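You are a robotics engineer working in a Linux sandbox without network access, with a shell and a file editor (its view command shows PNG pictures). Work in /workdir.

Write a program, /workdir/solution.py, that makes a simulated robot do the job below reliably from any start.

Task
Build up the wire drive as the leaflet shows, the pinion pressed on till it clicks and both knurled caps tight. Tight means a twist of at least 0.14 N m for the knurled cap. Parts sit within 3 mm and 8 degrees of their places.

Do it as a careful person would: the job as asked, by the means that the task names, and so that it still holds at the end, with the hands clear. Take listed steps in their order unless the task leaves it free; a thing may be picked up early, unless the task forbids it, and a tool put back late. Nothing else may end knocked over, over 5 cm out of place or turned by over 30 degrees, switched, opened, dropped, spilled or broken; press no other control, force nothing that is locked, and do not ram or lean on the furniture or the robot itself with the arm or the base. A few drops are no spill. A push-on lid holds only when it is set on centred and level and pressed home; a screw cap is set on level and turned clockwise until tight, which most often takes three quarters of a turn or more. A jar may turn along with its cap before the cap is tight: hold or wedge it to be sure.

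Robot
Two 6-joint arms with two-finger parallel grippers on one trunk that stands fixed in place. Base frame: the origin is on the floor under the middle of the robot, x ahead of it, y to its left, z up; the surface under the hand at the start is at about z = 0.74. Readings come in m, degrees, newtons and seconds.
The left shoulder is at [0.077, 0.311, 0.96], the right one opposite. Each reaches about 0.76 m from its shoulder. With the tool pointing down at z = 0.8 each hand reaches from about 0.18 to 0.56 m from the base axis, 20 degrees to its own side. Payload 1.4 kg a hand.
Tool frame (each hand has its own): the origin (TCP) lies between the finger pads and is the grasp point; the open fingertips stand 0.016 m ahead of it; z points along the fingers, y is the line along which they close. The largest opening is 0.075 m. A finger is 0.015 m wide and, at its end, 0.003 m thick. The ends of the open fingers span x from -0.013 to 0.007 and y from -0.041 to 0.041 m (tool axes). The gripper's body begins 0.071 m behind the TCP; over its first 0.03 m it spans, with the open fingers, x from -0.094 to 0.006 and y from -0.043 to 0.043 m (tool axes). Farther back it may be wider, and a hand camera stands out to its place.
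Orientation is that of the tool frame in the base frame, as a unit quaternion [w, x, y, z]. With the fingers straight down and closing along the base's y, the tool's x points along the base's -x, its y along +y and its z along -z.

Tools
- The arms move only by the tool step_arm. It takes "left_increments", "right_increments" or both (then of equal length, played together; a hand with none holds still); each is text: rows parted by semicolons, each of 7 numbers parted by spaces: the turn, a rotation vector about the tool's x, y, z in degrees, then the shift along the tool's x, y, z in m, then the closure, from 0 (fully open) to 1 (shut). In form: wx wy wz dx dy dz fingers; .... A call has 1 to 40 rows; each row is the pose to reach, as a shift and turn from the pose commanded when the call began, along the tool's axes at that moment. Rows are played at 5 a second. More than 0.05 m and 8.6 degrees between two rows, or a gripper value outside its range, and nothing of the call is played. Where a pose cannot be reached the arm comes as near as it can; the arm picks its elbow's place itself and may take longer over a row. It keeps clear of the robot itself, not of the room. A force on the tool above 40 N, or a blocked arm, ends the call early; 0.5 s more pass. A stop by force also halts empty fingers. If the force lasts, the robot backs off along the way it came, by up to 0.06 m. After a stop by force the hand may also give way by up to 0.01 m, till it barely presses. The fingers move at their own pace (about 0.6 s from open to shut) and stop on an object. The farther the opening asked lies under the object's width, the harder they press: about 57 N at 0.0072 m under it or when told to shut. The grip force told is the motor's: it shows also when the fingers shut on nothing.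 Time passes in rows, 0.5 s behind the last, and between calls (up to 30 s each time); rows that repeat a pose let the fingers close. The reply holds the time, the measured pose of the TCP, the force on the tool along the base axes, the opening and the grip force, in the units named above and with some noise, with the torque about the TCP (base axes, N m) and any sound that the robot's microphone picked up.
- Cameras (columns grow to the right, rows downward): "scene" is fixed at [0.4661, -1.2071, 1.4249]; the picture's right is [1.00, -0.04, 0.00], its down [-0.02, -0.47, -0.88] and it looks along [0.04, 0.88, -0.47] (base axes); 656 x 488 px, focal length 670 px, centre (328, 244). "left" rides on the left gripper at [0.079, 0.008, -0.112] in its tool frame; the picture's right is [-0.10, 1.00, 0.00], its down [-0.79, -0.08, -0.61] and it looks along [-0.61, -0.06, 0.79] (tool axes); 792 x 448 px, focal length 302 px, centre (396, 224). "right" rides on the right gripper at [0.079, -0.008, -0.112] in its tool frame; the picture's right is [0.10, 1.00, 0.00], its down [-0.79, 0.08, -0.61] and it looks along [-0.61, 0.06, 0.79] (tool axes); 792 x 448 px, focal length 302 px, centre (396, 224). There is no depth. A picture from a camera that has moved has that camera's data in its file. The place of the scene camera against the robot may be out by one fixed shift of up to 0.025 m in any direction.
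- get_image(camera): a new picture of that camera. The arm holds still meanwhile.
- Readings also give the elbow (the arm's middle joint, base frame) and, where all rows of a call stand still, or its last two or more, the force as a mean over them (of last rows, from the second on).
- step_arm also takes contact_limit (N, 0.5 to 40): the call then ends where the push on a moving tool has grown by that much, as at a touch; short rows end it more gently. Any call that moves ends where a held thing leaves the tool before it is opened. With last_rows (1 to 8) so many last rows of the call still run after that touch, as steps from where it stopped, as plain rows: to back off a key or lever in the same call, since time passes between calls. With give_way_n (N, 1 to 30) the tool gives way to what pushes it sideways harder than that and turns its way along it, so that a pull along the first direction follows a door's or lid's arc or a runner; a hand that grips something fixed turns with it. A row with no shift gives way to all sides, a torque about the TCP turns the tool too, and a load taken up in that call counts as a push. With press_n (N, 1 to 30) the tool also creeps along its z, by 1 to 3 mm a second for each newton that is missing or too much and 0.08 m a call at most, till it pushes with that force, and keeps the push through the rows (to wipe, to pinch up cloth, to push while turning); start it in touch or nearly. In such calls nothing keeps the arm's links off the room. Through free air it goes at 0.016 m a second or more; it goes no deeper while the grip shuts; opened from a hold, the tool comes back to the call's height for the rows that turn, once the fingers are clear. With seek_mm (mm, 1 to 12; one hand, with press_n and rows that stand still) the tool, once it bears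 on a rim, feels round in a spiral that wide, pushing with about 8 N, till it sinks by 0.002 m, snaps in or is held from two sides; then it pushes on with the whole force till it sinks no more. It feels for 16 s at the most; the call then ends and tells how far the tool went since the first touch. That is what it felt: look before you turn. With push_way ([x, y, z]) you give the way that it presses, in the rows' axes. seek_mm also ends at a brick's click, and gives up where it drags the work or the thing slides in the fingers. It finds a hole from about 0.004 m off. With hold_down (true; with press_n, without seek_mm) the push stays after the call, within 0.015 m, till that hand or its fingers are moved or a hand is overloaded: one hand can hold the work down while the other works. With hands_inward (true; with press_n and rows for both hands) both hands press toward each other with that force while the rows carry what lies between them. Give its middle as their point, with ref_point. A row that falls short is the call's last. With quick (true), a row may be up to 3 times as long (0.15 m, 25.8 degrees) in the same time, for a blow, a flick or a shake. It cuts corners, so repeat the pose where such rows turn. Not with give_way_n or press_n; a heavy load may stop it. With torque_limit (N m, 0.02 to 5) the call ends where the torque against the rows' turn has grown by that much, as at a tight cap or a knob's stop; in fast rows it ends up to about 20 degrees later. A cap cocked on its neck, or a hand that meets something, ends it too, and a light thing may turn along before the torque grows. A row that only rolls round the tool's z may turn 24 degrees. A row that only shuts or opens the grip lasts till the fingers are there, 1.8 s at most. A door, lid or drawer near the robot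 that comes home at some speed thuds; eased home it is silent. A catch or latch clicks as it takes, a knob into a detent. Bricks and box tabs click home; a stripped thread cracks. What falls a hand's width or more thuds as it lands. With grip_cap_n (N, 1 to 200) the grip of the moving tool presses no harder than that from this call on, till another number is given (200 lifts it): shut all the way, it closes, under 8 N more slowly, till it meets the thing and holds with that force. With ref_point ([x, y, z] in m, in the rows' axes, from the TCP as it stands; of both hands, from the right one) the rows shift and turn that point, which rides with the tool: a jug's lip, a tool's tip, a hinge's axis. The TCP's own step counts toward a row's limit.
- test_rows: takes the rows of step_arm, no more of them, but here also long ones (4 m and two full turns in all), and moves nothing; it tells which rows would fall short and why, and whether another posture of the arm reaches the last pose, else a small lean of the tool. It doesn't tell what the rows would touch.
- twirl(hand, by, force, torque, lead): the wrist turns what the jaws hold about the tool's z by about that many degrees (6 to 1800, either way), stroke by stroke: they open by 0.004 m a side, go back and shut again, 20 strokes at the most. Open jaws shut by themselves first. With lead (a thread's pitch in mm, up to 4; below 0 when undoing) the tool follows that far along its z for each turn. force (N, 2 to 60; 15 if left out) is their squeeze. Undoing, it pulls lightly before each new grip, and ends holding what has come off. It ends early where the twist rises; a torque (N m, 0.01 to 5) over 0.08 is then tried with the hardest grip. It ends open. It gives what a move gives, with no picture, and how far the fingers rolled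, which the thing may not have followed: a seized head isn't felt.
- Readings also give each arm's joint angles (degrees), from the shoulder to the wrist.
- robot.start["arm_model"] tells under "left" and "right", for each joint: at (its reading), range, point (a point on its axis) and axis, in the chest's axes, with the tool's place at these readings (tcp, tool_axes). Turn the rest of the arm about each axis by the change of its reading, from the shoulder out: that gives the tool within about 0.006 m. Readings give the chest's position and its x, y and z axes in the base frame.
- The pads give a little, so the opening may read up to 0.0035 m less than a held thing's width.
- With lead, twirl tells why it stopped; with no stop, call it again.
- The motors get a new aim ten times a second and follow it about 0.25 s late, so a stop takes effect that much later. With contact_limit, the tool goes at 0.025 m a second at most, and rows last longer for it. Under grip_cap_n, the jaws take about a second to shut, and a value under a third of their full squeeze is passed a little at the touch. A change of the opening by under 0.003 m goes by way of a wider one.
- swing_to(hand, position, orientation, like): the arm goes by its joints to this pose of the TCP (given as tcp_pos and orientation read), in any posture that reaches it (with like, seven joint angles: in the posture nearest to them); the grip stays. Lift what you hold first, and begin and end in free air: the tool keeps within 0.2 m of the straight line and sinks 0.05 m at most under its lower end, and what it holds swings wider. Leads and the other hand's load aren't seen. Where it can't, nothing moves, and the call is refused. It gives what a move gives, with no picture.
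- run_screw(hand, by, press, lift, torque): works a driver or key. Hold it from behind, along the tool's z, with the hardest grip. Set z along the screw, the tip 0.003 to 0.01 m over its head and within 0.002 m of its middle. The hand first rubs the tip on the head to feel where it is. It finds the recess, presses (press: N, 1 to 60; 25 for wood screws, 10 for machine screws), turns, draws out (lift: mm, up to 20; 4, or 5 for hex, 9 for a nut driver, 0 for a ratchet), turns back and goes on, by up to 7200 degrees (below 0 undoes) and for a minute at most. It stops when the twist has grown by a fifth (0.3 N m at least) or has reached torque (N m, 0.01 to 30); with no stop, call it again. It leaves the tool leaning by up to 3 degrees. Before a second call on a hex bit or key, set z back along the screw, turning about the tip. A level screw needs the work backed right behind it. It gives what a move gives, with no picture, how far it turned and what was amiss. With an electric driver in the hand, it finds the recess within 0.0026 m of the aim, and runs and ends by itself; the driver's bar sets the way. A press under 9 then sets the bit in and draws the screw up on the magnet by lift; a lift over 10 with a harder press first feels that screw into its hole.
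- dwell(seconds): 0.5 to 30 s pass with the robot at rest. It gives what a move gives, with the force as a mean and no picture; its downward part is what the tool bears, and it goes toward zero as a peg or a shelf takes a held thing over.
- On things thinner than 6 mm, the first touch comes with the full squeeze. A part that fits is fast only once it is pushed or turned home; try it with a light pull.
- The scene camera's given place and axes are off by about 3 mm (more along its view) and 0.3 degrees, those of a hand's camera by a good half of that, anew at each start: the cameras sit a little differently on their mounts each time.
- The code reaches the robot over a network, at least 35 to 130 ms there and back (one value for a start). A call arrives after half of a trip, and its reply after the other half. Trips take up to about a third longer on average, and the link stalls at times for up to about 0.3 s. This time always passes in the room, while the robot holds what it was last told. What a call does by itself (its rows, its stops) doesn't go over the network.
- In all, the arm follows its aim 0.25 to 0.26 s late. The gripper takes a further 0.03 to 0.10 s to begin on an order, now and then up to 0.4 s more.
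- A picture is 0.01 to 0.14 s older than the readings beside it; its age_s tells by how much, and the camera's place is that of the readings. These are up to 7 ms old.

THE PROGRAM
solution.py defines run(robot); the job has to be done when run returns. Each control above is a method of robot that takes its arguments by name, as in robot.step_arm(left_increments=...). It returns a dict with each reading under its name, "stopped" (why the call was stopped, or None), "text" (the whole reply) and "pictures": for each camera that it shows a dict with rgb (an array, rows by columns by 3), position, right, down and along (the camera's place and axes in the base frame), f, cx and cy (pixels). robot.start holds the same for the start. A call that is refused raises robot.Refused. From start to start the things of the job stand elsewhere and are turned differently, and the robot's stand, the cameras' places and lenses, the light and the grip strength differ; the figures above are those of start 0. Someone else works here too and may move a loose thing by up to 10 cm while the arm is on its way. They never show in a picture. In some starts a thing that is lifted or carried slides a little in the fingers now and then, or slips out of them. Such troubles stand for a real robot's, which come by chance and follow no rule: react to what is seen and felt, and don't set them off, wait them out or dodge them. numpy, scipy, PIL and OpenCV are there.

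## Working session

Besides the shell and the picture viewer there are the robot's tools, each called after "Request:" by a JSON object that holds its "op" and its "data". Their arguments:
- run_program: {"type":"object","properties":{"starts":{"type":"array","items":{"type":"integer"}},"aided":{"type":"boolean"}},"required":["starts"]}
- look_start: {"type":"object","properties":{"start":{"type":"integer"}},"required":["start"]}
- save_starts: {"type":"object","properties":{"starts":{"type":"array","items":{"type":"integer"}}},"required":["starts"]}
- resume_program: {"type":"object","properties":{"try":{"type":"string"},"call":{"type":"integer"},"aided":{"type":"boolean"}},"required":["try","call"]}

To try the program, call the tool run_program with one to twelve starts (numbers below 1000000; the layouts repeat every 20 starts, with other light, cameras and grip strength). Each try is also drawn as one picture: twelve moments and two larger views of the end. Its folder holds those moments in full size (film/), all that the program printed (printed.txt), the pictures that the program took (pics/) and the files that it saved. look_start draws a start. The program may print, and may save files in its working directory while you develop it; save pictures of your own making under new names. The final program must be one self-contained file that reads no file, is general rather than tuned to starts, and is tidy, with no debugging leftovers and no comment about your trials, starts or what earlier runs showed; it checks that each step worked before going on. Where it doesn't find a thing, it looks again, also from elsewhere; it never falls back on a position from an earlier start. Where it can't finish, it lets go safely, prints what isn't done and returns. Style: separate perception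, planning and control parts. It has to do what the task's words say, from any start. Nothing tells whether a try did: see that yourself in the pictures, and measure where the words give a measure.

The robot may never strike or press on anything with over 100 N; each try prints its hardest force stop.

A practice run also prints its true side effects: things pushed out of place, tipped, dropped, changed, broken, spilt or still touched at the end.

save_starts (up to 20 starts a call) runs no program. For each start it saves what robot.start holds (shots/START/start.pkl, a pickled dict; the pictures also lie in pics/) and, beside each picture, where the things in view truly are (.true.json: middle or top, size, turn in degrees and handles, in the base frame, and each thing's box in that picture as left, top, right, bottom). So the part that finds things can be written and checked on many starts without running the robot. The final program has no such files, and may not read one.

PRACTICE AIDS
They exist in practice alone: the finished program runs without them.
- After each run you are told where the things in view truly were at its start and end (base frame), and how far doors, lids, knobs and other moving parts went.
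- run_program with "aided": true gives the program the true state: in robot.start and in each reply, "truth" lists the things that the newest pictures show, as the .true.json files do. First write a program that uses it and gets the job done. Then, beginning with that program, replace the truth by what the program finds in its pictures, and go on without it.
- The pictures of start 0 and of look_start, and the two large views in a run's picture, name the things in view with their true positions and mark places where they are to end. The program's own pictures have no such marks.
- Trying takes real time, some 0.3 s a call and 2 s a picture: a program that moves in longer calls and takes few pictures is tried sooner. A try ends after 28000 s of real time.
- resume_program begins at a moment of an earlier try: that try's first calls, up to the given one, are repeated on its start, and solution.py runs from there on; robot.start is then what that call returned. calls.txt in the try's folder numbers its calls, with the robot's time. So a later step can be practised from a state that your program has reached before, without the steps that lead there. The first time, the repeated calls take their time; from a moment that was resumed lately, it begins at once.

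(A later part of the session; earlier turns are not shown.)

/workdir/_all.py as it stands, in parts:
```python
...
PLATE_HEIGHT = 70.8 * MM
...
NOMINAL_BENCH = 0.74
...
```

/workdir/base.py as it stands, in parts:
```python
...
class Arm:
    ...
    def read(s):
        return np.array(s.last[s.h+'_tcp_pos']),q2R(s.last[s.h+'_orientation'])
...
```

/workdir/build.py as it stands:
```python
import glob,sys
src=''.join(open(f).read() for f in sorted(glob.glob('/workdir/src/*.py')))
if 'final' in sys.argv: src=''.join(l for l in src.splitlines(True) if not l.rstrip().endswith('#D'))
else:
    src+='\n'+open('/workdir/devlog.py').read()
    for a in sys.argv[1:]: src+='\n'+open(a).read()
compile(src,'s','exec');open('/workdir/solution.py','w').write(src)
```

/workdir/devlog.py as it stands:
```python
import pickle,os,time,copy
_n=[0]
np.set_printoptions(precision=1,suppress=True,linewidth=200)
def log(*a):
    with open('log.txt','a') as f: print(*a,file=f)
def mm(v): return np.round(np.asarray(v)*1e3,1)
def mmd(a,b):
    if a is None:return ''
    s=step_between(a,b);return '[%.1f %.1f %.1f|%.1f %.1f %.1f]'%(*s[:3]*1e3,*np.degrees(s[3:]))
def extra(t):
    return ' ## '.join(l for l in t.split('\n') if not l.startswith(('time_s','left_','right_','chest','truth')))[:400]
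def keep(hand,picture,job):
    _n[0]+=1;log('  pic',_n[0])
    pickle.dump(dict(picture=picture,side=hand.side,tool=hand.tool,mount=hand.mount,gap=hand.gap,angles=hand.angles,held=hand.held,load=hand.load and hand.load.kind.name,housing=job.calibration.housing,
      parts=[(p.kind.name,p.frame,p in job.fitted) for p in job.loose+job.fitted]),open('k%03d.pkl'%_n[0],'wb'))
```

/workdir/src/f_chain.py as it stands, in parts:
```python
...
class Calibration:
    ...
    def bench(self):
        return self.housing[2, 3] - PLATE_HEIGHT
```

```bash
cd /workdir; cat src/i_job.py; cat dev.py sdata.py
```

```text
# ----------------------------------------------------------------------------
# The job: survey the bench, then fetch and fit each part in the leaflet's order
# ----------------------------------------------------------------------------

# Poses of the left hand, mirrored for the right: position, yaw and tilt.
PARKING = ((0.25, 0.46, 1.0), 20, 0)
LOOKOUTS = [((0.36, 0.10, 0.99), -15, 5), ((0.42, 0.01, 0.89), -35, 30), ((0.53, 0.13, 0.93), -70, 18),
            ((0.50, 0.24, 0.96), 0, 22), ((0.36, 0.29, 0.98), 0, 0), ((0.52, 0.33, 0.87), -25, 35)]
MIDLINE = -0.05


class Part:
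    def __init__(self, kind, frame):
        self.kind, self.frame = kind, frame


class Job:
    def __init__(self, robot):
        self.calibration = Calibration({side: Chain(robot.start, side) for side in ("left", "right")})
        self.hands = {side: Hand(robot, side, self.calibration) for side in ("right", "left")}
        self.planner = Planner(self.calibration)
        self.loose, self.fitted, self.holders, self.active = [], [], [], None

    # What stands where. Parts' poses are kept in the housing's frame.

    def place_of(self, part):
        return self.calibration.housing @ part.frame

    def things(self, without=None, housing=None):
        housing = self.calibration.housing if housing is None else housing
        parts = [(part.kind.shape, housing @ part.frame) for part in self.loose + self.fitted if part is not without]
        return [(HOUSING, housing)] + [(HOLDER, housing @ frame) for frame in self.holders] + parts

    # Moving about

    def station(self, hand, position, yaw, tilt):
        x, y, z = position
        return pose((x, hand.sign * y, z), tool_rotation(hand.sign * yaw, tilt))

    def travel(self, hand, goal, rest=0):
        if self.active not in (None, hand):
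            self.park(self.active)
        self.active = hand
        obstacles = [] if self.calibration.housing is None else self.things(hand.load)
        postures = self.planner.route(hand.side, hand.angles, goal, hand.bodies, obstacles)
        if postures is None:
            raise Trouble("there is no free path")
        if not hand.follow(postures, rest=rest):
            raise Trouble("the arm was stopped on its way: " + hand.stopped)

    def park(self, hand):
        self.travel(hand, self.station(hand, *PARKING))
        self.active = None

    # Looking

    def observe(self, hand):
        """Takes a picture and refines the calibration by it. Returns the picture, and the
        housing's pose as this picture shows it."""
        picture, calibration = hand.photograph(), self.calibration
        tool = hand.tool
        if calibration.housing is None:
            fit = find_housing(hand.view_of(picture))
        else:
            view = hand.view_of(picture, self.things(hand.load)[1:] + hand.bodies(tool)[4:])
            doubt = calibration.doubt(hand.side, hand.angles, calibration.housing)
            blur = np.sqrt(np.trace(doubt[:3, :3])) / np.linalg.norm((calibration.housing - view.camera)[:3, 3])
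            reach = int(np.clip(3 * blur * view.focal, 6, 50))
            fit = search_shape(view, HOUSING, [calibration.housing], 4 * doubt, reach, 3, 1 + reach // 15)
        log('  housing %.2f %d' % (fit.score, fit.count), mmd(calibration.housing, fit.frame)) #D
        keep(hand, picture, self) #D
        if fit.score < 0.6 or fit.count < 60:
            return picture, calibration.housing
        calibration.add(hand.side, hand.angles, inverse(tool) @ fit.frame, fit.covariance)
        return picture, hand.tool @ inverse(tool) @ fit.frame

    def survey(self):
        sightings = []
        for hand in self.hands.values():
            pictures = []
            for position, yaw, tilt in LOOKOUTS:
                self.travel(hand, shifted(self.station(hand, position, yaw, tilt), (0, MIDLINE * (hand.sign < 0), 0)), 1)
                pictures.append((self.observe(hand)[0], hand.angles))
            now = hand.angles
            for picture, hand.angles in pictures:
                palette = Palette(hand.view_of(picture, self.things()), self.calibration.bench())
                for kind in dict(STEPS):
                    for sighting in sight_parts(palette, kind):
                        sighting.frame = inverse(self.calibration.housing) @ sighting.frame
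                        sightings.append(sighting)
            hand.angles = now
        for sighting in sorted(sightings, key=lambda s: -s.score):
            kind = sighting.kind
            wanted = sum(step[0] is kind for step in STEPS) - sum(part.kind is kind for part in self.loose)
            others = [(part.kind.shape, part.frame) for part in self.loose] + [(HOUSING, np.eye(4))]
            if wanted and sighting.score > 0.2 and clearance([(kind.shape, sighting.frame)], others) > 0:
                self.loose.append(Part(kind, sighting.frame))
                log('found', kind.name, '%.2f' % sighting.score, mm(sighting.frame[:3, 3] + (0.52, -0.05, 0.8108)), round(yaw_of(sighting.frame))) #D
        self.holders = [part.frame for part in self.loose if part.kind.rest]

    def locate(self, hand, part, reach):
        """The part's pose on the bench as the hand's camera shows it from close by."""
        picture, _ = self.observe(hand)
        view = hand.view_of(picture, self.things(part)[:1])
        kind, expected = part.kind, self.place_of(part)
        prior = level_pose((*expected[:2, 3], self.calibration.bench() + kind.rest), yaw_of(expected))
        fit = search_shape(view, kind.shape, [prior], spread((reach, reach, 1), (0.4, 0.4, reach)), int(2 * reach), 3, 1)
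        sighting = Sighting(Palette(view, self.calibration.bench()), kind, fit)
        log('  locate %.2f %.2f %d' % (fit.score, sighting.colour, fit.count), mmd(prior, fit.frame)) #D
        if fit.score < 0.4:
            raise Trouble("the part is not where it was")
        part.frame = inverse(self.calibration.housing) @ fit.frame
        return fit.frame

    def measure_held(self, hand, picture, housing):
        """Finds where the held part sits in the fingers."""
        shape, prior = hand.load.kind.shape, hand.tool @ hand.held
        view = hand.view_of(picture)
        pinch = inverse(pose((0, 0, 0.01))) @ hand.held
        steady = fit_shape([view], shape, prior, carried(spread((0.6, 0.6, 0.6), (0.7, 1, 1)), pinch), blurs=(2, 1.2, 0.8))
        slid = search_shape(view, shape, [prior], carried(spread((4, 0.7, 4), (1, 8, 3)), pinch), 12, 3)
        log('  held %.2f %.2f %d' % (steady.score, slid.score, steady.count), mmd(prior, steady.frame), mmd(prior, slid.frame)) #D
        fit = slid if slid.score > steady.score + 0.08 else steady
        hand.held = inverse(hand.tool) @ fit.frame

    # Handling

    def pick(self, hand, part, grip):
        hand.opening = FULL_OPENING
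        self.travel(hand, backed_off(self.place_of(part) @ grip.tool, 45 * MM), 1)
        frame = self.locate(hand, part, 6)
        if part.kind.is_round:
            frame = level_pose(frame[:3, 3], yaw_of(self.calibration.housing))
        target = level_pose(frame[:3, 3], yaw_of(frame)) @ grip.tool
        hand.opening = grip.opening
        hand.line(backed_off(target, 18 * MM), pace=8 * MM, rest=1)
        hand.line(target, pace=5 * MM, contact_limit=15)
        hand.settle(target, 1.5 * MM, 2)
        log('  at grip', mmd(target, hand.tool)) #D
        hand.set_opening(0.0)
        log('  gripped', mmd(target, hand.tool)) #D
        if abs(hand.gap - grip.hold.width + 1 * MM) > 3.5 * MM:
            raise Trouble("the fingers missed the part")
        hand.load, hand.held = part, inverse(hand.tool) @ frame
        hand.held[1, 3] = inverse(grip.tool)[1, 3]
        self.measure_held(hand, self.observe(hand)[0], None)
        hand.line(raised(hand.tool, 15 * MM), pace=6 * MM)

    def fit_part(self, hand, plan, seat):
        part, kind = hand.load, hand.load.kind
        local = seat @ plan.setting.tool @ inverse(plan.taking.tool)
        self.travel(hand, raised(self.calibration.housing @ local @ inverse(hand.held), kind.entry + 8 * MM), 1)
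        for height in (4, 2.5):
            picture, housing = self.observe(hand)
            self.measure_held(hand, picture, housing)
            target = housing @ local @ inverse(hand.held)
            log('  hover', mmd(housing @ local, hand.tool @ hand.held)) #D
            hand.line(raised(target, kind.entry + height * MM))
            log('  aligned', mmd(housing @ local, hand.tool @ hand.held)) #D
        hand.line(raised(target, kind.entry - 4 * MM), pace=2 * MM, contact_limit=12)
        log('  entered', mmd(housing @ local, hand.tool @ hand.held)) #D
        if not hand.stopped:
            hand.line(raised(target, -2 * MM), pace=4 * MM, contact_limit=12)
            log('  down', mmd(housing @ local, hand.tool @ hand.held)) #D
        down = [round(float(v), 4) for v in -hand.tool[2, :3]]
        if (hand.tool @ hand.held)[2, 3] - (housing @ local)[2, 3] > 2 * MM and kind is not CAP:
            hand.play([hand.reading] * 10, press_n=25 if kind is PINION else 10, seek_mm=3, push_way=down)
            log('  sought', mmd(housing @ local, hand.tool @ hand.held)) #D
        picture, housing = self.observe(hand)
        self.measure_held(hand, picture, housing)
        log('  seated', mmd(housing @ local, hand.tool @ hand.held)) #D
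        hand.set_opening(plan.setting.opening)
        hand.load = None
        self.loose.remove(part)
        part.frame = seat
        self.fitted.append(part)
        hand.line(backed_off(hand.tool, 30 * MM), pace=8 * MM)

    def do_step(self, kind, seat):
        target = self.calibration.housing @ seat
        plans = [(self.planner.transfer(kind, self.place_of(part), target, kind.entry + 8 * MM, self.things(part)), part)
                 for part in self.loose if part.kind is kind]
        plans = [(plan, part) for plan, part in plans if plan]
        if not plans:
            raise Trouble("no grip suits the part")
        plan, part = min(plans, key=lambda pair: pair[0].cost)
        log('STEP', kind.name, plan.side, plan.taking.tilt, plan.taking.yaw, plan.setting.yaw) #D
        hand = self.hands[plan.side]
        self.pick(hand, part, plan.taking)
        self.fit_part(hand, plan, seat)


def run(robot):
    job = Job(robot)
    job.survey()
    for kind, position in STEPS:
        try:
            job.do_step(kind, pose(np.array(position) * MM))
        except Trouble as trouble:
            log('TROUBLE', kind.name, trouble) #D
            if job.active.load:
                return
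    job.park(job.active)
import glob,pickle,sys,os,time
def load(upto='z'):
    src=''.join(open(f).read() for f in sorted(glob.glob('/workdir/src/*.py')) if os.path.basename(f)[0]<=upto)
    open('/workdir/_all.py','w').write(src)
load(os.environ.get('UPTO','z'))
from _all import *
def campose(p):
    return pose(p['position'],Rotation.from_matrix(np.array([p['right'],p['down'],p['along']]).T).as_matrix())
def tcp(r,h):
    q=r[h+'_orientation'];return pose(r[h+'_tcp_pos'],Rotation.from_quat([*q[1:],q[0]]).as_matrix())
def draw(view,items,sc=2,crop=None,size=None):
    im=cv2.resize(view.rgb[:,:,::-1],None,fx=sc,fy=sc,interpolation=cv2.INTER_CUBIC)
    allp=[]
    for sh,fr in items:
        pr=EdgeProbe(view,sh,fr)
        if len(pr.points)<1: continue
        pr.search(4);m,w=pr.match(fr,1.5);w=w/np.maximum(pr.weight,1e-6)
        for u,ww in zip(pr.pixels,w):
            cv2.circle(im,tuple(np.round(((u+.5)*sc-.5)*8).astype(int)),7,(0,255,0) if ww>0.5 else (0,255,255) if ww>0.2 else (0,0,255),-1,cv2.LINE_AA,3)
        allp.append(pr.pixels)
    if crop is not None and allp:
        P=(allp[0] if crop=='first' else np.vstack(allp))*sc;c=(P.min(0)+P.max(0))/2;h=(P.max(0)-P.min(0))/2+8*sc
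        h=np.array(size)*max(h/np.array(size))
        M=np.array([[-2*h[0]/size[0],0,c[0]+h[0]],[0,-2*h[1]/size[1],c[1]+h[1]]])
        return cv2.warpAffine(im,M,size,flags=cv2.INTER_LINEAR|cv2.WARP_INVERSE_MAP)
    return im[::-1,::-1].copy()
def sheet(ims,cols,out):
    ims=list(ims)
    while len(ims)%cols: ims.append(np.zeros_like(ims[0]))
    cv2.imwrite(out,np.vstack([np.hstack(ims[i:i+cols]) for i in range(0,len(ims),cols)]))
def label(im,t):
    cv2.putText(im,t,(3,14),0,0.5,(0,0,0),3);cv2.putText(im,t,(3,14),0,0.5,(255,255,255),1);return im
def refine(build,P,obs,fixed=(),rounds=6,sig=2.0,blurs=(2,1.5,1,1,0.8,0.8,0.8,0.8),key=lambda o:()):
    """obs: list of [view,frame,prior,cov]"""
    keys=[k for k in P if k not in fixed];P=dict(P);P0=dict(P)
    for it in range(rounds):
        B_={}
        for kk in set(map(key,obs)):
          sh=build(P,*kk);alts=[]
          for k in keys:
            for e in (0.002,-0.002,0.0003):
                a=build({**P,k:P[k]+e},*kk)
                if len(a.points)==len(sh.points):break
            else: print('bad',k);a=sh
            alts.append((a,e))
          B_[kk]=sh,alts
        H=np.eye(len(keys))/sig**2;g=np.array([P0[k]-P[k] for k in keys])/sig**2;sc=[]
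        for o in obs:
            sh,alts=B_[key(o)]
            f=fit_shape([o[0]],sh,o[2],o[3],o[1],(1.5,blurs[it]));o[1]=f.frame;sc.append(f.score)
            pr=EdgeProbe(o[0],sh,o[1])
            if len(pr.points)<10:continue
            pr.search(9);m,w=pr.match(o[1],blurs[it]);J=pr.jacobian(o[1]);eye=apply(inverse(o[1]),o[0].camera[:3,3])
            B=np.array([np.sum((a.edges(eye)[0][pr.index]-pr.points)*J[:,:3],1)/e for a,e in alts]).T
            B[np.abs(B)>50]=0
            A=(J.T*w)@J+np.linalg.inv(o[3]);C=(J.T*w)@B
            H+=(B.T*w)@B-C.T@np.linalg.solve(A,C);g+=(B.T*w)@m-C.T@np.linalg.solve(A,(J.T*w)@m+np.linalg.inv(o[3])@step_between(o[1],o[2]))
        d=np.linalg.solve(H,g)
        for k,x in zip(keys,d):P[k]+=x
    print('score',np.round(np.mean(sc),3),np.round(np.min(sc),3))
    return {k:round(float(v),2) for k,v in P.items()}
from dev import *
import json
np.set_printoptions(precision=2,suppress=True,linewidth=200)
KINDS=dict(pinion=PINION,gear=GEAR,roll=ROLL,cap=CAP,blue=BLUE_GUIDE,brass=BRASS_GUIDE,inlet=INLET_ARM,outlet=OUTLET_ARM,tensioner=TENSIONER)
HTRUE=pose((0.52,-0.05,0.8108))
def true_frame(t):
    k=[v for n,v in KINDS.items() if n in t['name']][0]
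    yaw=0 if k.is_round else t['yaw']+90
    off={INLET_ARM:(0.0122,-0.0292,0),OUTLET_ARM:(0.0122,0.0292,0),TENSIONER:(-0.0445,0,0)}.get(k,(0,0,0))
    return k,level_pose((*t['centre'][:2],0.74+k.rest),yaw)@pose(off)
def survey(d):
    C,out=pickle.load(open(d+'/survey.pkl','rb'));views=[];seen={}
    for o in out:
        T=C.tool(o['side'],o['angles'])[0]
        v=View(o['picture'],T@o['mount'],[(s,f,1.2*MM) for s,f in hand_at(T,o['gap'])[:3]]);v.side=o['side'];v.angles=o['angles'];views.append(v)
        seen.update({(t['name'],tuple(t['centre'])):t for t in o['truth'] if any(n in t['name'] for n in KINDS)})
    return C,views,[(k,C.housing@inverse(HTRUE)@f) for k,f in map(true_frame,seen.values())]
DIRS=sorted(glob.glob('runs/00[89]_start*'))
```

View /workdir/start0/pics/000_scene.png

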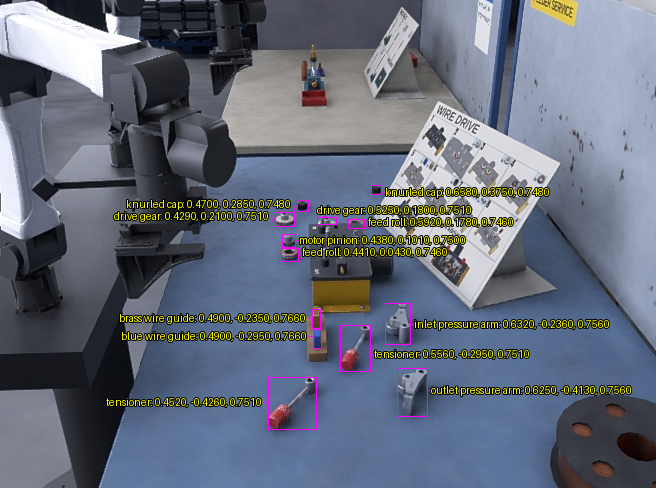

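```bash
cd /workdir; python - <<'E'
import re
p='src/f_chain.py';s=open(p).read()
s=s.replace("        return self.housing[2, 3] - PLATE_HEIGHT","        return NOMINAL_BENCH if self.housing is None else self.housing[2, 3] - PLATE_HEIGHT")
open(p,'w').write(s)
E
python build.py; ls v | tail -50; ls runs; ls start0 start0/pics
```

```text
a.png
b.png
002_start1
003_start0
004_start0
005_start0
005_start10
005_start6
006_start0
007_start0
008_start0
009_start10
009_start13
009_start15
009_start18
009_start19
009_start2
009_start4
009_start5
009_start6
009_start7
009_start9
010_start0
010_start6
start0:
pics

start0/pics:
000_left.json
000_left.png
000_right.json
000_right.png
000_scene.json
000_scene.png
```

Request:
{"op": "run_program", "data": {"starts": [0,6], "aided": true}}

```text
start 0: the program ran to its end; ended at 195 s after 104 calls; force stops 0; side effects: drive pinion on the floor; drive mid guide is still touched; picture: runs/011_start0/film.png
truly, at the start (base frame, m): brass wire guide middle [0.49, -0.235, 0.766], turned -90.0 degrees; blue wire guide middle [0.49, -0.295, 0.766], turned -90.0 degrees; drive gear middle [0.429, 0.21, 0.751], turned -58.0 degrees; feed roll middle [0.441, 0.043, 0.746], turned -86.0 degrees; inlet pressure arm middle [0.632, -0.236, 0.756], turned -100.0 degrees; tensioner middle [0.452, -0.426, 0.751], turned 146.0 degrees; drive gear middle [0.525, 0.18, 0.751], turned -112.0 degrees; feed roll middle [0.592, 0.178, 0.746], turned -76.0 degrees; outlet pressure arm middle [0.625, -0.413, 0.756], turned -111.0 degrees; tensioner middle [0.556, -0.295, 0.751], turned 156.0 degrees; motor pinion middle [0.438, 0.101, 0.75], turned -95.0 degrees; knurled cap middle [0.47, 0.285, 0.748], turned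 -114.0 degrees; knurled cap middle [0.658, 0.375, 0.748], turned -64.0 degrees
truly, at the end (base frame, m): brass wire guide middle [0.537, -0.051, 0.829], turned 91.0 degrees; blue wire guide middle [0.539, 0.042, 0.817], turned -90.0 degrees; drive gear middle [0.429, 0.21, 0.751], turned -58.0 degrees; feed roll middle [0.52, -0.082, 0.814], turned -106.0 degrees; inlet pressure arm middle [0.632, -0.236, 0.756], turned -100.0 degrees; tensioner middle [0.452, -0.426, 0.751], turned 146.0 degrees; drive gear middle [0.525, 0.18, 0.751], turned -112.0 degrees; feed roll middle [0.522, -0.019, 0.814], turned -103.0 degrees; outlet pressure arm middle [0.625, -0.413, 0.756], turned -111.0 degrees; tensioner middle [0.556, -0.295, 0.751], turned 156.0 degrees; knurled cap middle [0.47, 0.285, 0.748], turned -114.0 degrees; knurled cap middle [0.658, 0.375, 0.748], turned -64.0 degrees; leaflet middle [0.797, 0.052, 0.873], turned -71.0 degrees

start 6: the program ran to its end; ended at 431 s after 199 calls; force stops 0; side effects: none; picture: runs/011_start6/film.png
truly, at the start (base frame, m): brass wire guide middle [0.49, -0.235, 0.766], turned -90.0 degrees; blue wire guide middle [0.49, -0.295, 0.766], turned -90.0 degrees; drive gear middle [0.415, 0.218, 0.751], turned -70.0 degrees; feed roll middle [0.436, 0.075, 0.746], turned -88.0 degrees; inlet pressure arm middle [0.701, -0.213, 0.756], turned -90.0 degrees; tensioner middle [0.466, -0.391, 0.751], turned -171.0 degrees; drive gear middle [0.448, 0.291, 0.751], turned -74.0 degrees; feed roll middle [0.651, 0.186, 0.746], turned -76.0 degrees; outlet pressure arm middle [0.579, -0.265, 0.756], turned -65.0 degrees; tensioner middle [0.573, -0.41, 0.751], turned 165.0 degrees; motor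 pinion middle [0.468, 0.142, 0.75], turned -129.0 degrees; knurled cap middle [0.582, 0.213, 0.748], turned -128.0 degrees; knurled cap middle [0.568, 0.312, 0.748], turned -103.0 degrees
truly, at the end (base frame, m): brass wire guide middle [0.49, -0.235, 0.766], turned -90.0 degrees; blue wire guide middle [0.49, -0.295, 0.766], turned -90.0 degrees; drive gear middle [0.555, -0.089, 0.819], turned -47.0 degrees; feed roll middle [0.52, -0.018, 0.823], turned -78.0 degrees; inlet pressure arm middle [0.561, -0.008, 0.824], turned -91.0 degrees; tensioner middle [0.554, 0.018, 0.834], turned -90.0 degrees; drive gear middle [0.52, -0.018, 0.819], turned -109.0 degrees; feed roll middle [0.521, -0.083, 0.819], turned -115.0 degrees; outlet pressure arm middle [0.571, -0.095, 0.845], turned -72.0 degrees; tensioner middle [0.687, -0.09, 0.751], turned -65.0 degrees; motor pinion middle [0.468, 0.141, 0.75], turned -129.0 degrees; knurled cap middle [0.52, -0.018, 0.844], turned -148.0 degrees; knurled cap middle [0.63, 0.297, 0.748], turned -92.0 degrees
```

```bash
cd /workdir; cut -c1-330 runs/011_start0/log.txt | grep -v '  pic'
```

```text
    r rows 13  miss [-0.5  0.7  0.1] F [-1.4 -1.1 -0.6] T [ 0. -0.  0.] gap 75.0  right joints allow a turn about the tool's z of: [110.0, -130.0]
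  housing 0.75 266 
    r rows 8  miss [ 0.3 -1.   0.2] F [-1.   0.6  1. ] T [-0.  0.  0.] gap 75.0  right joints allow a turn about the tool's z of: [120.0, -120.0]
  housing 0.81 489 [-3.0 3.7 2.8|0.3 -0.2 -0.6]
    r rows 8  miss [1.1 0.5 0.7] F [-3.4 -1.3 -2.2] T [-0. -0. -0.] gap 75.0  right joints allow a turn about the tool's z of: [180.0, -60.0]
  housing 0.80 376 [1.9 -1.3 -2.3|0.1 -0.3 0.1]
    r rows 13  miss [-1.1  0.8 -3.9] F [2.1 0.2 0.4] T [0. 0. 0.] gap 75.0  right joints allow a turn about the tool's z of: [120.0, -120.0]
  housing 0.79 491 [0.4 -2.8 -2.9|-0.5 0.3 -0.3]
    r rows 8  miss [ 1.4  1.2 -0.5] F [ 1.1  0.2 -0.2] T [-0. -0.  0.] gap 75.0  right joints allow a turn about the tool's z of: [130.0, -110.0]
  housing 0.73 338 [-1.0 -0.6 -3.2|-0.4 0.3 0.0]
    r rows 9  miss [-2.  -0.2  2.9] F [ 0.4 -0.4  1.1] T [0. 0. 0.] gap 75.0  right joints allow a turn about the tool's z of: [150.0, -80.0]
  housing 0.82 378 [0.4 -0.9 -2.4|-0.4 0.0 -0.1]
    r rows 12  miss [ 2.1 -1.6 -3.9] F [ 0.6 -0.6  1. ] T [-0.  -0.1  0. ] gap 75.0  right joints allow a turn about the tool's z of: [140.0, -100.0]
    l rows 15  miss [-0.2  0.1  1.3] F [ 0.9 -0.2  0.1] T [-0.  0. -0.] gap 75.2  left joints allow a turn about the tool's z of: [140.0, -100.0]
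  housing 0.62 203 [9.3 -13.6 7.9|-0.7 2.7 -5.2]
    l rows 8  miss [-0.1  1.5  0.8] F [ 0.  -0.1  0.6] T [0. 0. 0.] gap 75.2  left joints allow a turn about the tool's z of: [120.0, -120.0]
  housing 0.78 394 [-5.5 -8.1 -6.1|1.4 -2.5 1.7]
    l rows 9  miss [ 2.1 -1.4 -0.6] F [1.1 0.1 0.1] T [0. 0. 0.] gap 75.2  left joints allow a turn about the tool's z of: [60.0, -10.0]
  housing 0.82 269 [1.0 -0.0 -4.9|0.9 -0.9 -0.4]
    l rows 13  miss [-1.7  0.1 -2.5] F [ 1.7 -0.6  0.1] T [-0.  0. -0.] gap 75.2  left joints allow a turn about the tool's z of: [120.0, -110.0]
  housing 0.57 332 [-0.6 -5.8 -11.9|1.3 1.0 -0.4]
    l rows 8  miss [ 0.9 -0.3 -0.5] F [ 1.1  1.  -0.9] T [ 0. -0.  0.] gap 75.2  left joints allow a turn about the tool's z of: [120.0, -120.0]
  housing 0.47 379 [-11.5 -0.3 -3.7|0.4 0.5 -0.9]
    l rows 10  miss [-1.4 -0.4  0.9] F [-1.4 -0.5 -0.5] T [-0.  0.  0.] gap 75.2  left joints allow a turn about the tool's z of: [90.0, -150.0]
  housing 0.47 343 [-5.1 4.3 -3.2|0.7 0.3 -0.0]
found knurled cap 0.94 [651.  379.6 738.9] 1
found knurled cap 0.94 [457.8 288.8 739.7] 1
found feed roll 0.72 [441.3  44.2 740.3] 1
found inlet pressure arm 0.68 [ 639.8 -267.   740.3] -10
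found outlet pressure arm 0.66 [ 647.3 -392.1  740.4] -21
found drive gear 0.65 [430.  220.9 740.4] -1
found feed roll 0.62 [596.9 179.9 740.6] 5
found pinion 0.62 [437.6 104.  740. ] -1
found tensioner 0.61 [ 575.7 -252.7  739.5] -113
found drive gear 0.60 [515.  190.6 739.5] 4
found blue wire guide 0.55 [ 490.5 -294.3  758.2] 1
found brass wire guide 0.51 [ 489.9 -233.6  758.6] -176
found tensioner 0.42 [ 476.7 -389.5  739.8] -123
STEP pinion right 20 50 30
    l rows 12  miss [ 1.4  1.7 -2. ] F [ 0.3 -0.8 -0.4] T [0. 0. 0.] gap 75.2  left joints allow a turn about the tool's z of: [100.0, -150.0]
    r rows 26  miss [ 2.  -0.7  1.9] F [0.3 0.8 1. ] T [-0.  0. -0.] gap 75.0  right joints allow a turn about the tool's z of: [120.0, -120.0]
  housing 0.89 225 [0.7 -0.2 1.6|0.4 0.4 -0.1]
  locate 0.53 0.74 81 [2.2 0.3 0.6|-0.0 -0.0 0.0]
    r rows 5  miss [ 0.1 -1.2 -0.8] F [-1.4 -1.9  0.6] T [-0.  0.  0.] gap 33.1  right joints allow a turn about the tool's z of: [120.0, -120.0]
    r rows 4 {'contact_limit': 15} miss [ 0.  -0.7 -0.8] F [-3.1 -3.2  0.5] T [-0.  0.  0.] gap 33.1  right joints allow a turn about the tool's z of: [120.0, -120.0]
  at grip [0.7 -0.5 0.5|0.0 0.3 0.1]
    r rows 1  miss [-0.6  1.6  0.1] F [2.3 0.8 2. ] T [-0.   0.1  0. ] gap 25.5  right joints allow a turn about the tool's z of: [120.0, -120.0]
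  gripped [-0.1 1.0 0.8|0.0 -0.0 -0.2]
TROUBLE pinion the fingers missed the part
STEP drive gear left 25 -10 -30
    r rows 26  miss [ 3.3 -1.6 -1.7] F [ 2.7 -1.3 -0.1] T [ 0.  0. -0.] gap 25.5  right joints allow a turn about the tool's z of: [140.0, -100.0]
    l rows 14  miss [1.3 1.9 1.7] F [0.1 0.1 0.9] T [0. 0. 0.] gap 75.2  left joints allow a turn about the tool's z of: [120.0, -120.0]
  housing 0.46 259 [-6.2 -0.7 1.1|-0.1 -0.2 -0.5]
  locate 0.29 0.73 142 [-5.7 -6.6 0.0|0.0 -0.0 -0.1]
TROUBLE drive gear the part is not where it was
STEP drive gear left 35 -10 -40
    l rows 3  miss [-0.3  0.2 -2.4] F [ 2.2  0.2 -1.5] T [ 0.  0. -0.] gap 75.2  left joints allow a turn about the tool's z of: [120.0, -120.0]
  housing 0.55 260 [-5.6 0.7 0.1|1.1 -0.5 -0.0]
  locate 0.27 0.74 138 [-9.4 -5.6 -0.3|0.0 0.0 0.1]
TROUBLE drive gear the part is not where it was
STEP feed roll left 25 -20 -50
    l rows 9  miss [2.1 0.2 3.6] F [-3.4  1.  -0.5] T [ 0. -0.  0.] gap 75.2  left joints allow a turn about the tool's z of: [110.0, -120.0]
  housing 0.78 198 [-2.8 -2.6 -3.4|1.2 -0.2 -0.2]
  locate 0.62 0.93 180 [-1.8 -1.5 0.0|-0.2 -0.0 2.9]
    l rows 5  miss [-0.6  0.1  0.7] F [0.5 0.2 0.3] T [0. 0. 0.] gap 51.0  left joints allow a turn about the tool's z of: [110.0, -130.0]
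    l rows 4 {'contact_limit': 15} miss [-1.9  1.3  2.4] F [-1.7 -0.5  9. ] T [0.2 0.  0.1] gap 51.0  left joints allow a turn about the tool's z of: [110.0, -130.0]
    l rows 1  miss [-2.   1.6  1.4] F [-7.4  1.6 10.6] T [ 0.2 -0.   0.1] gap 51.0  left joints allow a turn about the tool's z of: [110.0, -130.0]
    l rows 1  miss [-2.4  0.5  1. ] F [-7.4  1.  13.3] T [ 0.3 -0.   0.1] gap 51.0  left joints allow a turn about the tool's z of: [110.0, -130.0]
  at grip [1.8 -0.4 -1.9|-0.1 0.8 0.2]
    l rows 1  miss [ 5.4 -0.2  0.3] F [-1.2  1.5 12.6] T [0.1 0.3 0. ] gap 35.3  left joints allow a turn about the tool's z of: [110.0, -130.0]
  gripped [-2.9 1.4 0.1|-0.6 -1.0 0.4]
  housing 0.76 172 [-1.2 -3.3 -2.7|0.7 -0.2 -0.1]
  held 0.46 0.72 166 [0.1 -0.1 0.5|0.3 -0.1 -0.1] [1.1 -0.4 2.6|0.7 -0.9 -1.1]
    l rows 3  miss [-1.  -1.  -9.8] F [-2.7  0.2 -0.3] T [ 0.1 -0.  -0. ] gap 35.3  left joints allow a turn about the tool's z of: [110.0, -130.0]
    l rows 13  miss [-0.1 -1.2  4.5] F [-3.4  1.5  0. ] T [-0. -0.  0.] gap 35.3  left joints allow a turn about the tool's z of: [100.0, -130.0]
  housing 0.80 434 [3.9 -0.2 5.7|-0.3 -0.5 0.2]
  held 0.77 0.80 162 [-0.5 0.2 0.2|0.1 0.1 -0.0] [-1.8 0.8 1.0|0.4 0.6 -0.2]
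  hover [-2.5 -2.7 27.5|-0.1 0.4 0.1]
    l rows 1  miss [-0.6  0.7  0.1] F [-4.2  3.2 -0.5] T [ 0.  -0.   0.1] gap 35.3  left joints allow a turn about the tool's z of: [100.0, -130.0]
  aligned [-0.9 0.1 24.2|-0.2 0.4 -0.0]
  housing 0.80 433 [2.3 0.2 2.7|-0.2 -0.0 0.3]
  held 0.78 0.80 162 [-0.4 0.2 0.2|0.1 0.1 -0.0] [-1.3 0.6 0.8|0.3 0.5 -0.1]
  hover [-0.7 0.0 24.6|0.0 0.5 -0.0]
    l rows 1  miss [-2.1  1.  -3.5] F [ 4.9 -2.2 -0.1] T [-0. -0. -0.] gap 35.3  left joints allow a turn about the tool's z of: [100.0, -130.0]
  aligned [-2.4 -0.3 19.0|0.0 0.1 -0.1]
    l rows 2 {'contact_limit': 12} miss [-0.3 -0.2  3.5] F [-1.7  1.8 -0.8] T [0. 0. 0.] gap 35.3  left joints allow a turn about the tool's z of: [100.0, -130.0]
  entered [-0.1 -0.4 19.5|-0.0 -0.3 -0.2]
    l rows 6 {'contact_limit': 12} miss [ 0.9 -0.3 -0.7] F [ 1.  -0.6  0.1] T [0. 0. 0.] gap 35.3  left joints allow a turn about the tool's z of: [100.0, -130.0]
  down [0.9 0.2 -2.7|-0.1 -0.0 -0.0]
  housing 0.81 412 [1.8 -0.5 2.1|-0.2 0.0 0.3]
  held 0.73 0.75 162 [-0.2 0.1 0.1|0.1 0.1 -0.0] [-1.0 0.4 0.6|0.2 0.4 -0.1]
  seated [0.9 0.7 -2.6|0.1 0.2 -0.1]
    l rows 1  miss [ 1.2 -1.   0. ] F [ 1.  -0.2 -0.3] T [ 0.  0. -0.] gap 51.2  left joints allow a turn about the tool's z of: [100.0, -130.0]
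    l rows 4  miss [-0.5  0.2 -3.5] F [-1.3  0.2 -1.6] T [-0.  0.  0.] gap 51.2  left joints allow a turn about the tool's z of: [100.0, -130.0]
STEP feed roll left 35 -30 -50
    l rows 10  miss [0.2 0.2 3.9] F [ 0.4 -0.5  0.5] T [ 0. -0.  0.] gap 74.9  left joints allow a turn about the tool's z of: [120.0, -120.0]
  housing 0.74 233 [4.1 -4.0 2.0|-0.2 -0.3 0.2]
  locate 0.71 0.89 166 [2.1 -4.6 2.0|-0.0 0.0 -2.9]
    l rows 5  miss [-0.8  1.2 -1.6] F [-0.9  0.9  1.5] T [0.  0.1 0. ] gap 51.0  left joints allow a turn about the tool's z of: [120.0, -120.0]
    l rows 4 {'contact_limit': 15} miss [ 0.7 -1.4  1. ] F [-0.8  1.3  0.7] T [ 0.  0. -0.] gap 51.0  left joints allow a turn about the tool's z of: [120.0, -120.0]
    l rows 1  miss [ 1.  -1.2  0.8] F [-1.5  1.5 -0.1] T [-0. -0. -0.] gap 51.0  left joints allow a turn about the tool's z of: [120.0, -120.0]
    l rows 1  miss [ 0.8 -0.1  0.3] F [-0.9  0.7  4.1] T [-0.1  0.1 -0. ] gap 51.0  left joints allow a turn about the tool's z of: [120.0, -120.0]
  at grip [-0.8 0.3 0.2|-0.1 -0.1 0.1]
    l rows 1  miss [-1.  -1.  -0.3] F [0.1 0.  3.1] T [-0.1  0.1 -0. ] gap 35.2  left joints allow a turn about the tool's z of: [120.0, -120.0]
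  gripped [-0.3 -1.1 0.2|0.2 -0.0 0.1]
  housing 0.92 60 [-0.7 0.9 0.2|0.4 0.9 0.0]
  held 0.48 0.70 148 [0.2 0.6 -0.2|-0.1 1.1 0.2] [-0.3 0.1 1.6|-0.2 0.2 0.3]
    l rows 3  miss [-2.5  2.6 -4.7] F [-0.1  1.6 -1.8] T [-0.1 -0.   0. ] gap 35.2  left joints allow a turn about the tool's z of: [120.0, -120.0]
    l rows 11  miss [0.8 1.4 4.8] F [-1.1 -0.3 -0.1] T [0. 0. 0.] gap 35.2  left joints allow a turn about the tool's z of: [100.0, -130.0]
  housing 0.84 398 [0.2 -1.7 2.4|-0.2 -0.4 0.1]
  held 0.68 0.69 149 [-0.2 0.2 0.1|-0.1 -0.4 -0.0] [-1.2 0.8 0.6|0.0 -0.1 -0.1]
  hover [0.2 3.2 30.4|0.2 0.1 0.4]
    l rows 1  miss [-0.6  1.6 -1.1] F [-3.   2.6 -1.8] T [-0. -0.  0.] gap 35.2  left joints allow a turn about the tool's z of: [100.0, -130.0]
  aligned [-1.1 1.2 22.9|-0.1 0.1 0.1]
  housing 0.84 393 [0.1 -1.4 1.4|-0.1 -0.3 0.1]
  held 0.68 0.70 149 [-0.2 0.1 0.1|0.0 -0.0 -0.0] [-0.9 0.6 0.5|0.1 0.2 -0.0]
  hover [-0.8 0.6 23.5|-0.1 0.1 -0.0]
    l rows 1  miss [0.7 0.2 0.3] F [-2.6  3.2 -1.1] T [-0.  0.  0.] gap 35.2  left joints allow a turn about the tool's z of: [100.0, -130.0]
  aligned [0.6 0.3 22.8|-0.3 -0.0 -0.1]
    l rows 4 {'contact_limit': 12} miss [-1.4  0.7 -1.6] F [ 1.7 -0.1  0. ] T [ 0.  0. -0.] gap 35.2  left joints allow a turn about the tool's z of: [100.0, -130.0]
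  entered [-1.6 0.2 14.5|0.1 0.2 -0.3]
    l rows 5 {'contact_limit': 12} miss [-0.  -0.6  0.9] F [ 0.8 -1.2  0.3] T [0. 0. 0.] gap 35.2  left joints allow a turn about the tool's z of: [100.0, -130.0]
  down [0.1 -0.5 -1.1|0.0 0.0 -0.2]
  housing 0.83 367 [0.6 -1.7 1.4|-0.2 -0.2 0.2]
  held 0.66 0.67 149 [-0.2 0.1 0.1|0.0 -0.1 -0.0] [-1.0 0.7 0.7|-0.0 -0.3 -0.1]
  seated [-0.2 -0.2 -0.9|0.2 -0.1 -0.3]
    l rows 1  miss [-0.  -0.4 -1.2] F [ 2.1 -1.   1. ] T [ 0. -0. -0.] gap 51.3  left joints allow a turn about the tool's z of: [100.0, -130.0]
    l rows 4  miss [ 1.6 -1.2 -1.3] F [ 3.2 -2.2 -0.4] T [0. 0. 0.] gap 51.3  left joints allow a turn about the tool's z of: [100.0, -130.0]
STEP blue wire guide right 30 0 0
    l rows 23  miss [ 0.  -0.2  2.1] F [-0.4  0.1 -1.1] T [0. 0. 0.] gap 51.3  left joints allow a turn about the tool's z of: [100.0, -140.0]
    r rows 13  miss [-0.9  0.7  1.8] F [ 1.5 -0.8  0.4] T [0. 0. 0.] gap 74.8  right joints allow a turn about the tool's z of: [120.0, -120.0] ## heard: thud, thud, thud
  housing 0.75 315 [1.1 3.0 -1.8|-0.2 0.1 0.1]
  locate 0.91 0.62 54 [1.6 1.5 1.0|-0.0 0.1 -0.6]
    r rows 5  miss [-1.3  0.4 -0.2] F [-1.9  0.3  1.1] T [-0.  0. -0.] gap 36.1  right joints allow a turn about the tool's z of: [120.0, -120.0]
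    r rows 4 {'contact_limit': 15} miss [1.8 0.5 1. ] F [ 1.7 -0.5  0. ] T [0. 0. 0.] gap 36.1  right joints allow a turn about the tool's z of: [120.0, -120.0]
    r rows 1  miss [ 0.2  0.1 -0.3] F [-2.   0.1 -0.3] T [-0. -0. -0.] gap 36.1  right joints allow a turn about the tool's z of: [120.0, -120.0]
  at grip [-0.0 0.1 0.3|0.2 0.1 0.2]
    r rows 1  miss [ 0.1 -0.1  0. ] F [-1.  -0.2  1.1] T [ 0.  0. -0.] gap 18.9  right joints allow a turn about the tool's z of: [120.0, -120.0]
  gripped [-0.1 0.0 0.4|0.3 -0.0 0.1]
  housing 0.65 290 [2.0 1.3 -1.6|-0.3 0.1 -0.1]
  held 0.97 0.98 36 [0.2 0.1 0.2|-0.1 -0.1 0.2] [0.4 0.1 0.2|-0.2 -0.7 0.4]
    r rows 3  miss [-1.4 -0.  -2.7] F [ 0.5  0.1 -1.3] T [-0.  0. -0.] gap 18.9  right joints allow a turn about the tool's z of: [120.0, -120.0]
    r rows 21  miss [-1.4  0.6  4.6] F [ 1.4  1.3 -0.2] T [ 0. -0. -0.] gap 18.9  right joints allow a turn about the tool's z of: [80.0, -10.0]
  housing 0.78 460 [-1.7 -0.5 -0.4|0.2 0.4 -0.3]
  held 0.88 0.90 36 [-0.2 0.1 0.0|-0.0 0.1 0.0] [-1.2 0.0 0.4|0.0 1.9 -0.2]
  hover [-0.9 1.2 20.7|0.2 0.1 0.7]
    r rows 1  miss [-0.7 -0.7 -3.7] F [4.  2.9 1.7] T [-0.   0.1  0. ] gap 18.9  right joints allow a turn about the tool's z of: [80.0, -20.0]
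  aligned [-0.9 -0.8 8.3|-0.2 0.2 -0.0]
  housing 0.82 492 [-0.4 -0.2 0.6|0.2 0.3 -0.3]
  held 0.91 0.92 36 [0.1 0.1 0.0|0.1 -0.0 -0.0] [1.0 0.1 -0.1|0.1 -2.2 -0.1]
  hover [-1.2 -1.5 7.6|-0.2 0.2 0.0]
    r rows 1  miss [2.6 2.6 4. ] F [-3.6 -3.1 -0.1] T [ 0. -0.  0.] gap 18.9  right joints allow a turn about the tool's z of: [80.0, -10.0]
  aligned [2.7 2.7 14.4|0.3 -0.4 0.0]
    r rows 6 {'contact_limit': 12} miss [-0.1  0.2 -2.7] F [3.7 4.1 0.1] T [0. 0. 0.] gap 18.9  right joints allow a turn about the tool's z of: [80.0, -30.0]
  entered [0.1 0.3 1.3|0.3 -0.5 -0.1]
    r rows 1 {'contact_limit': 12} miss [0.2 0.4 2.5] F [-3.7 -3.1  0.7] T [ 0. -0.  0.] gap 18.9  right joints allow a turn about the tool's z of: [80.0, -20.0]
  down [0.2 0.3 0.5|-0.0 0.0 -0.1]
  housing 0.81 464 [-1.0 -0.0 -0.6|0.1 0.3 -0.2]
  held 0.86 0.84 36 [-0.1 -0.0 0.0|-0.1 0.1 0.1] [-0.5 -0.1 0.2|-0.1 0.4 0.2]
  seated [0.8 -0.1 1.9|0.1 -0.0 -0.1]
    r rows 1  miss [0.  0.7 0.2] F [-0.9  0.  -0.1] T [ 0. -0.  0.] gap 35.8  right joints allow a turn about the tool's z of: [80.0, -10.0]
    r rows 4  miss [ 0.3 -1.7 -4.3] F [-0.7 -1.1 -1.8] T [ 0.  -0.   0.1] gap 35.8  right joints allow a turn about the tool's z of: [80.0, -10.0]
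STEP brass wire guide right 20 90 90
    r rows 17  miss [-2.6 -0.2  3.3] F [0.4 0.3 0.8] T [-0.  0.  0.] gap 74.9  right joints allow a turn about the tool's z of: [10.0, -220.0]
  housing 0.75 74 [-0.7 2.5 -1.2|-0.0 -0.0 0.2]
  locate 0.59 0.70 52 [-1.8 1.5 0.2|-0.0 0.1 1.9]
    r rows 5  miss [ 0.4  1.  -1.1] F [ 1.2  0.8 -0.2] T [-0.  0. -0.] gap 27.8  right joints allow a turn about the tool's z of: [20.0, -220.0]
    r rows 4 {'contact_limit': 15} miss [0.8 0.8 0.3] F [0.1 0.6 1.1] T [0. 0. 0.] gap 27.8  right joints allow a turn about the tool's z of: [20.0, -220.0]
  at grip [0.6 0.9 -0.6|0.1 -0.0 0.1]
    r rows 1  miss [ 0.  -0.4 -0.2] F [0.7 1.9 0.8] T [-0.1  0.   0. ] gap 10.9  right joints allow a turn about the tool's z of: [20.0, -220.0]
  gripped [0.3 0.8 -0.3|0.2 0.1 0.1]
  housing 0.81 63 [1.5 0.9 0.5|0.0 0.1 0.1]
  held 0.70 0.75 32 [0.5 0.4 0.3|0.2 -0.2 0.3] [0.5 -0.4 1.3|0.2 -0.7 1.1]
    r rows 3  miss [-0.1 -0.1 -2.8] F [-0.3 -0.3 -1.2] T [ 0. -0. -0.] gap 10.9  right joints allow a turn about the tool's z of: [20.0, -220.0]
    r rows 33  miss [-0.4 -0.5  2.8] F [-4.3 -1.9 -1.3] T [-0.  -0.   0.1] gap 10.9  right joints allow a turn about the tool's z of: [0.0, -50.0]
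  housing 0.75 378 [1.1 2.0 0.8|0.0 -0.3 0.3]
  held 0.84 0.95 32 [-0.8 -0.1 0.2|0.0 -0.0 -0.3] [-0.4 -2.1 2.5|1.4 0.2 -1.6]
  hover [-2.2 -4.4 20.4|1.3 0.3 -1.9]
    r rows 1  miss [ 0.1  0.2 -1.3] F [-2.3 -0.7 -0.2] T [0. 0. 0.] gap 10.9  right joints allow a turn about the tool's z of: [0.0, -50.0]
  aligned [-6.8 -3.2 2.2|-0.7 2.0 0.3]
  housing 0.72 363 [-2.7 0.4 -5.1|-0.6 1.0 0.3]
  held 0.94 0.94 34 [0.1 -0.0 0.0|0.0 -0.2 -0.1] [0.1 -0.1 0.2|0.7 -0.2 -0.2]
  hover [-2.1 -1.2 10.9|0.1 0.1 0.0]
TROUBLE brass wire guide a pose is out of reach
```

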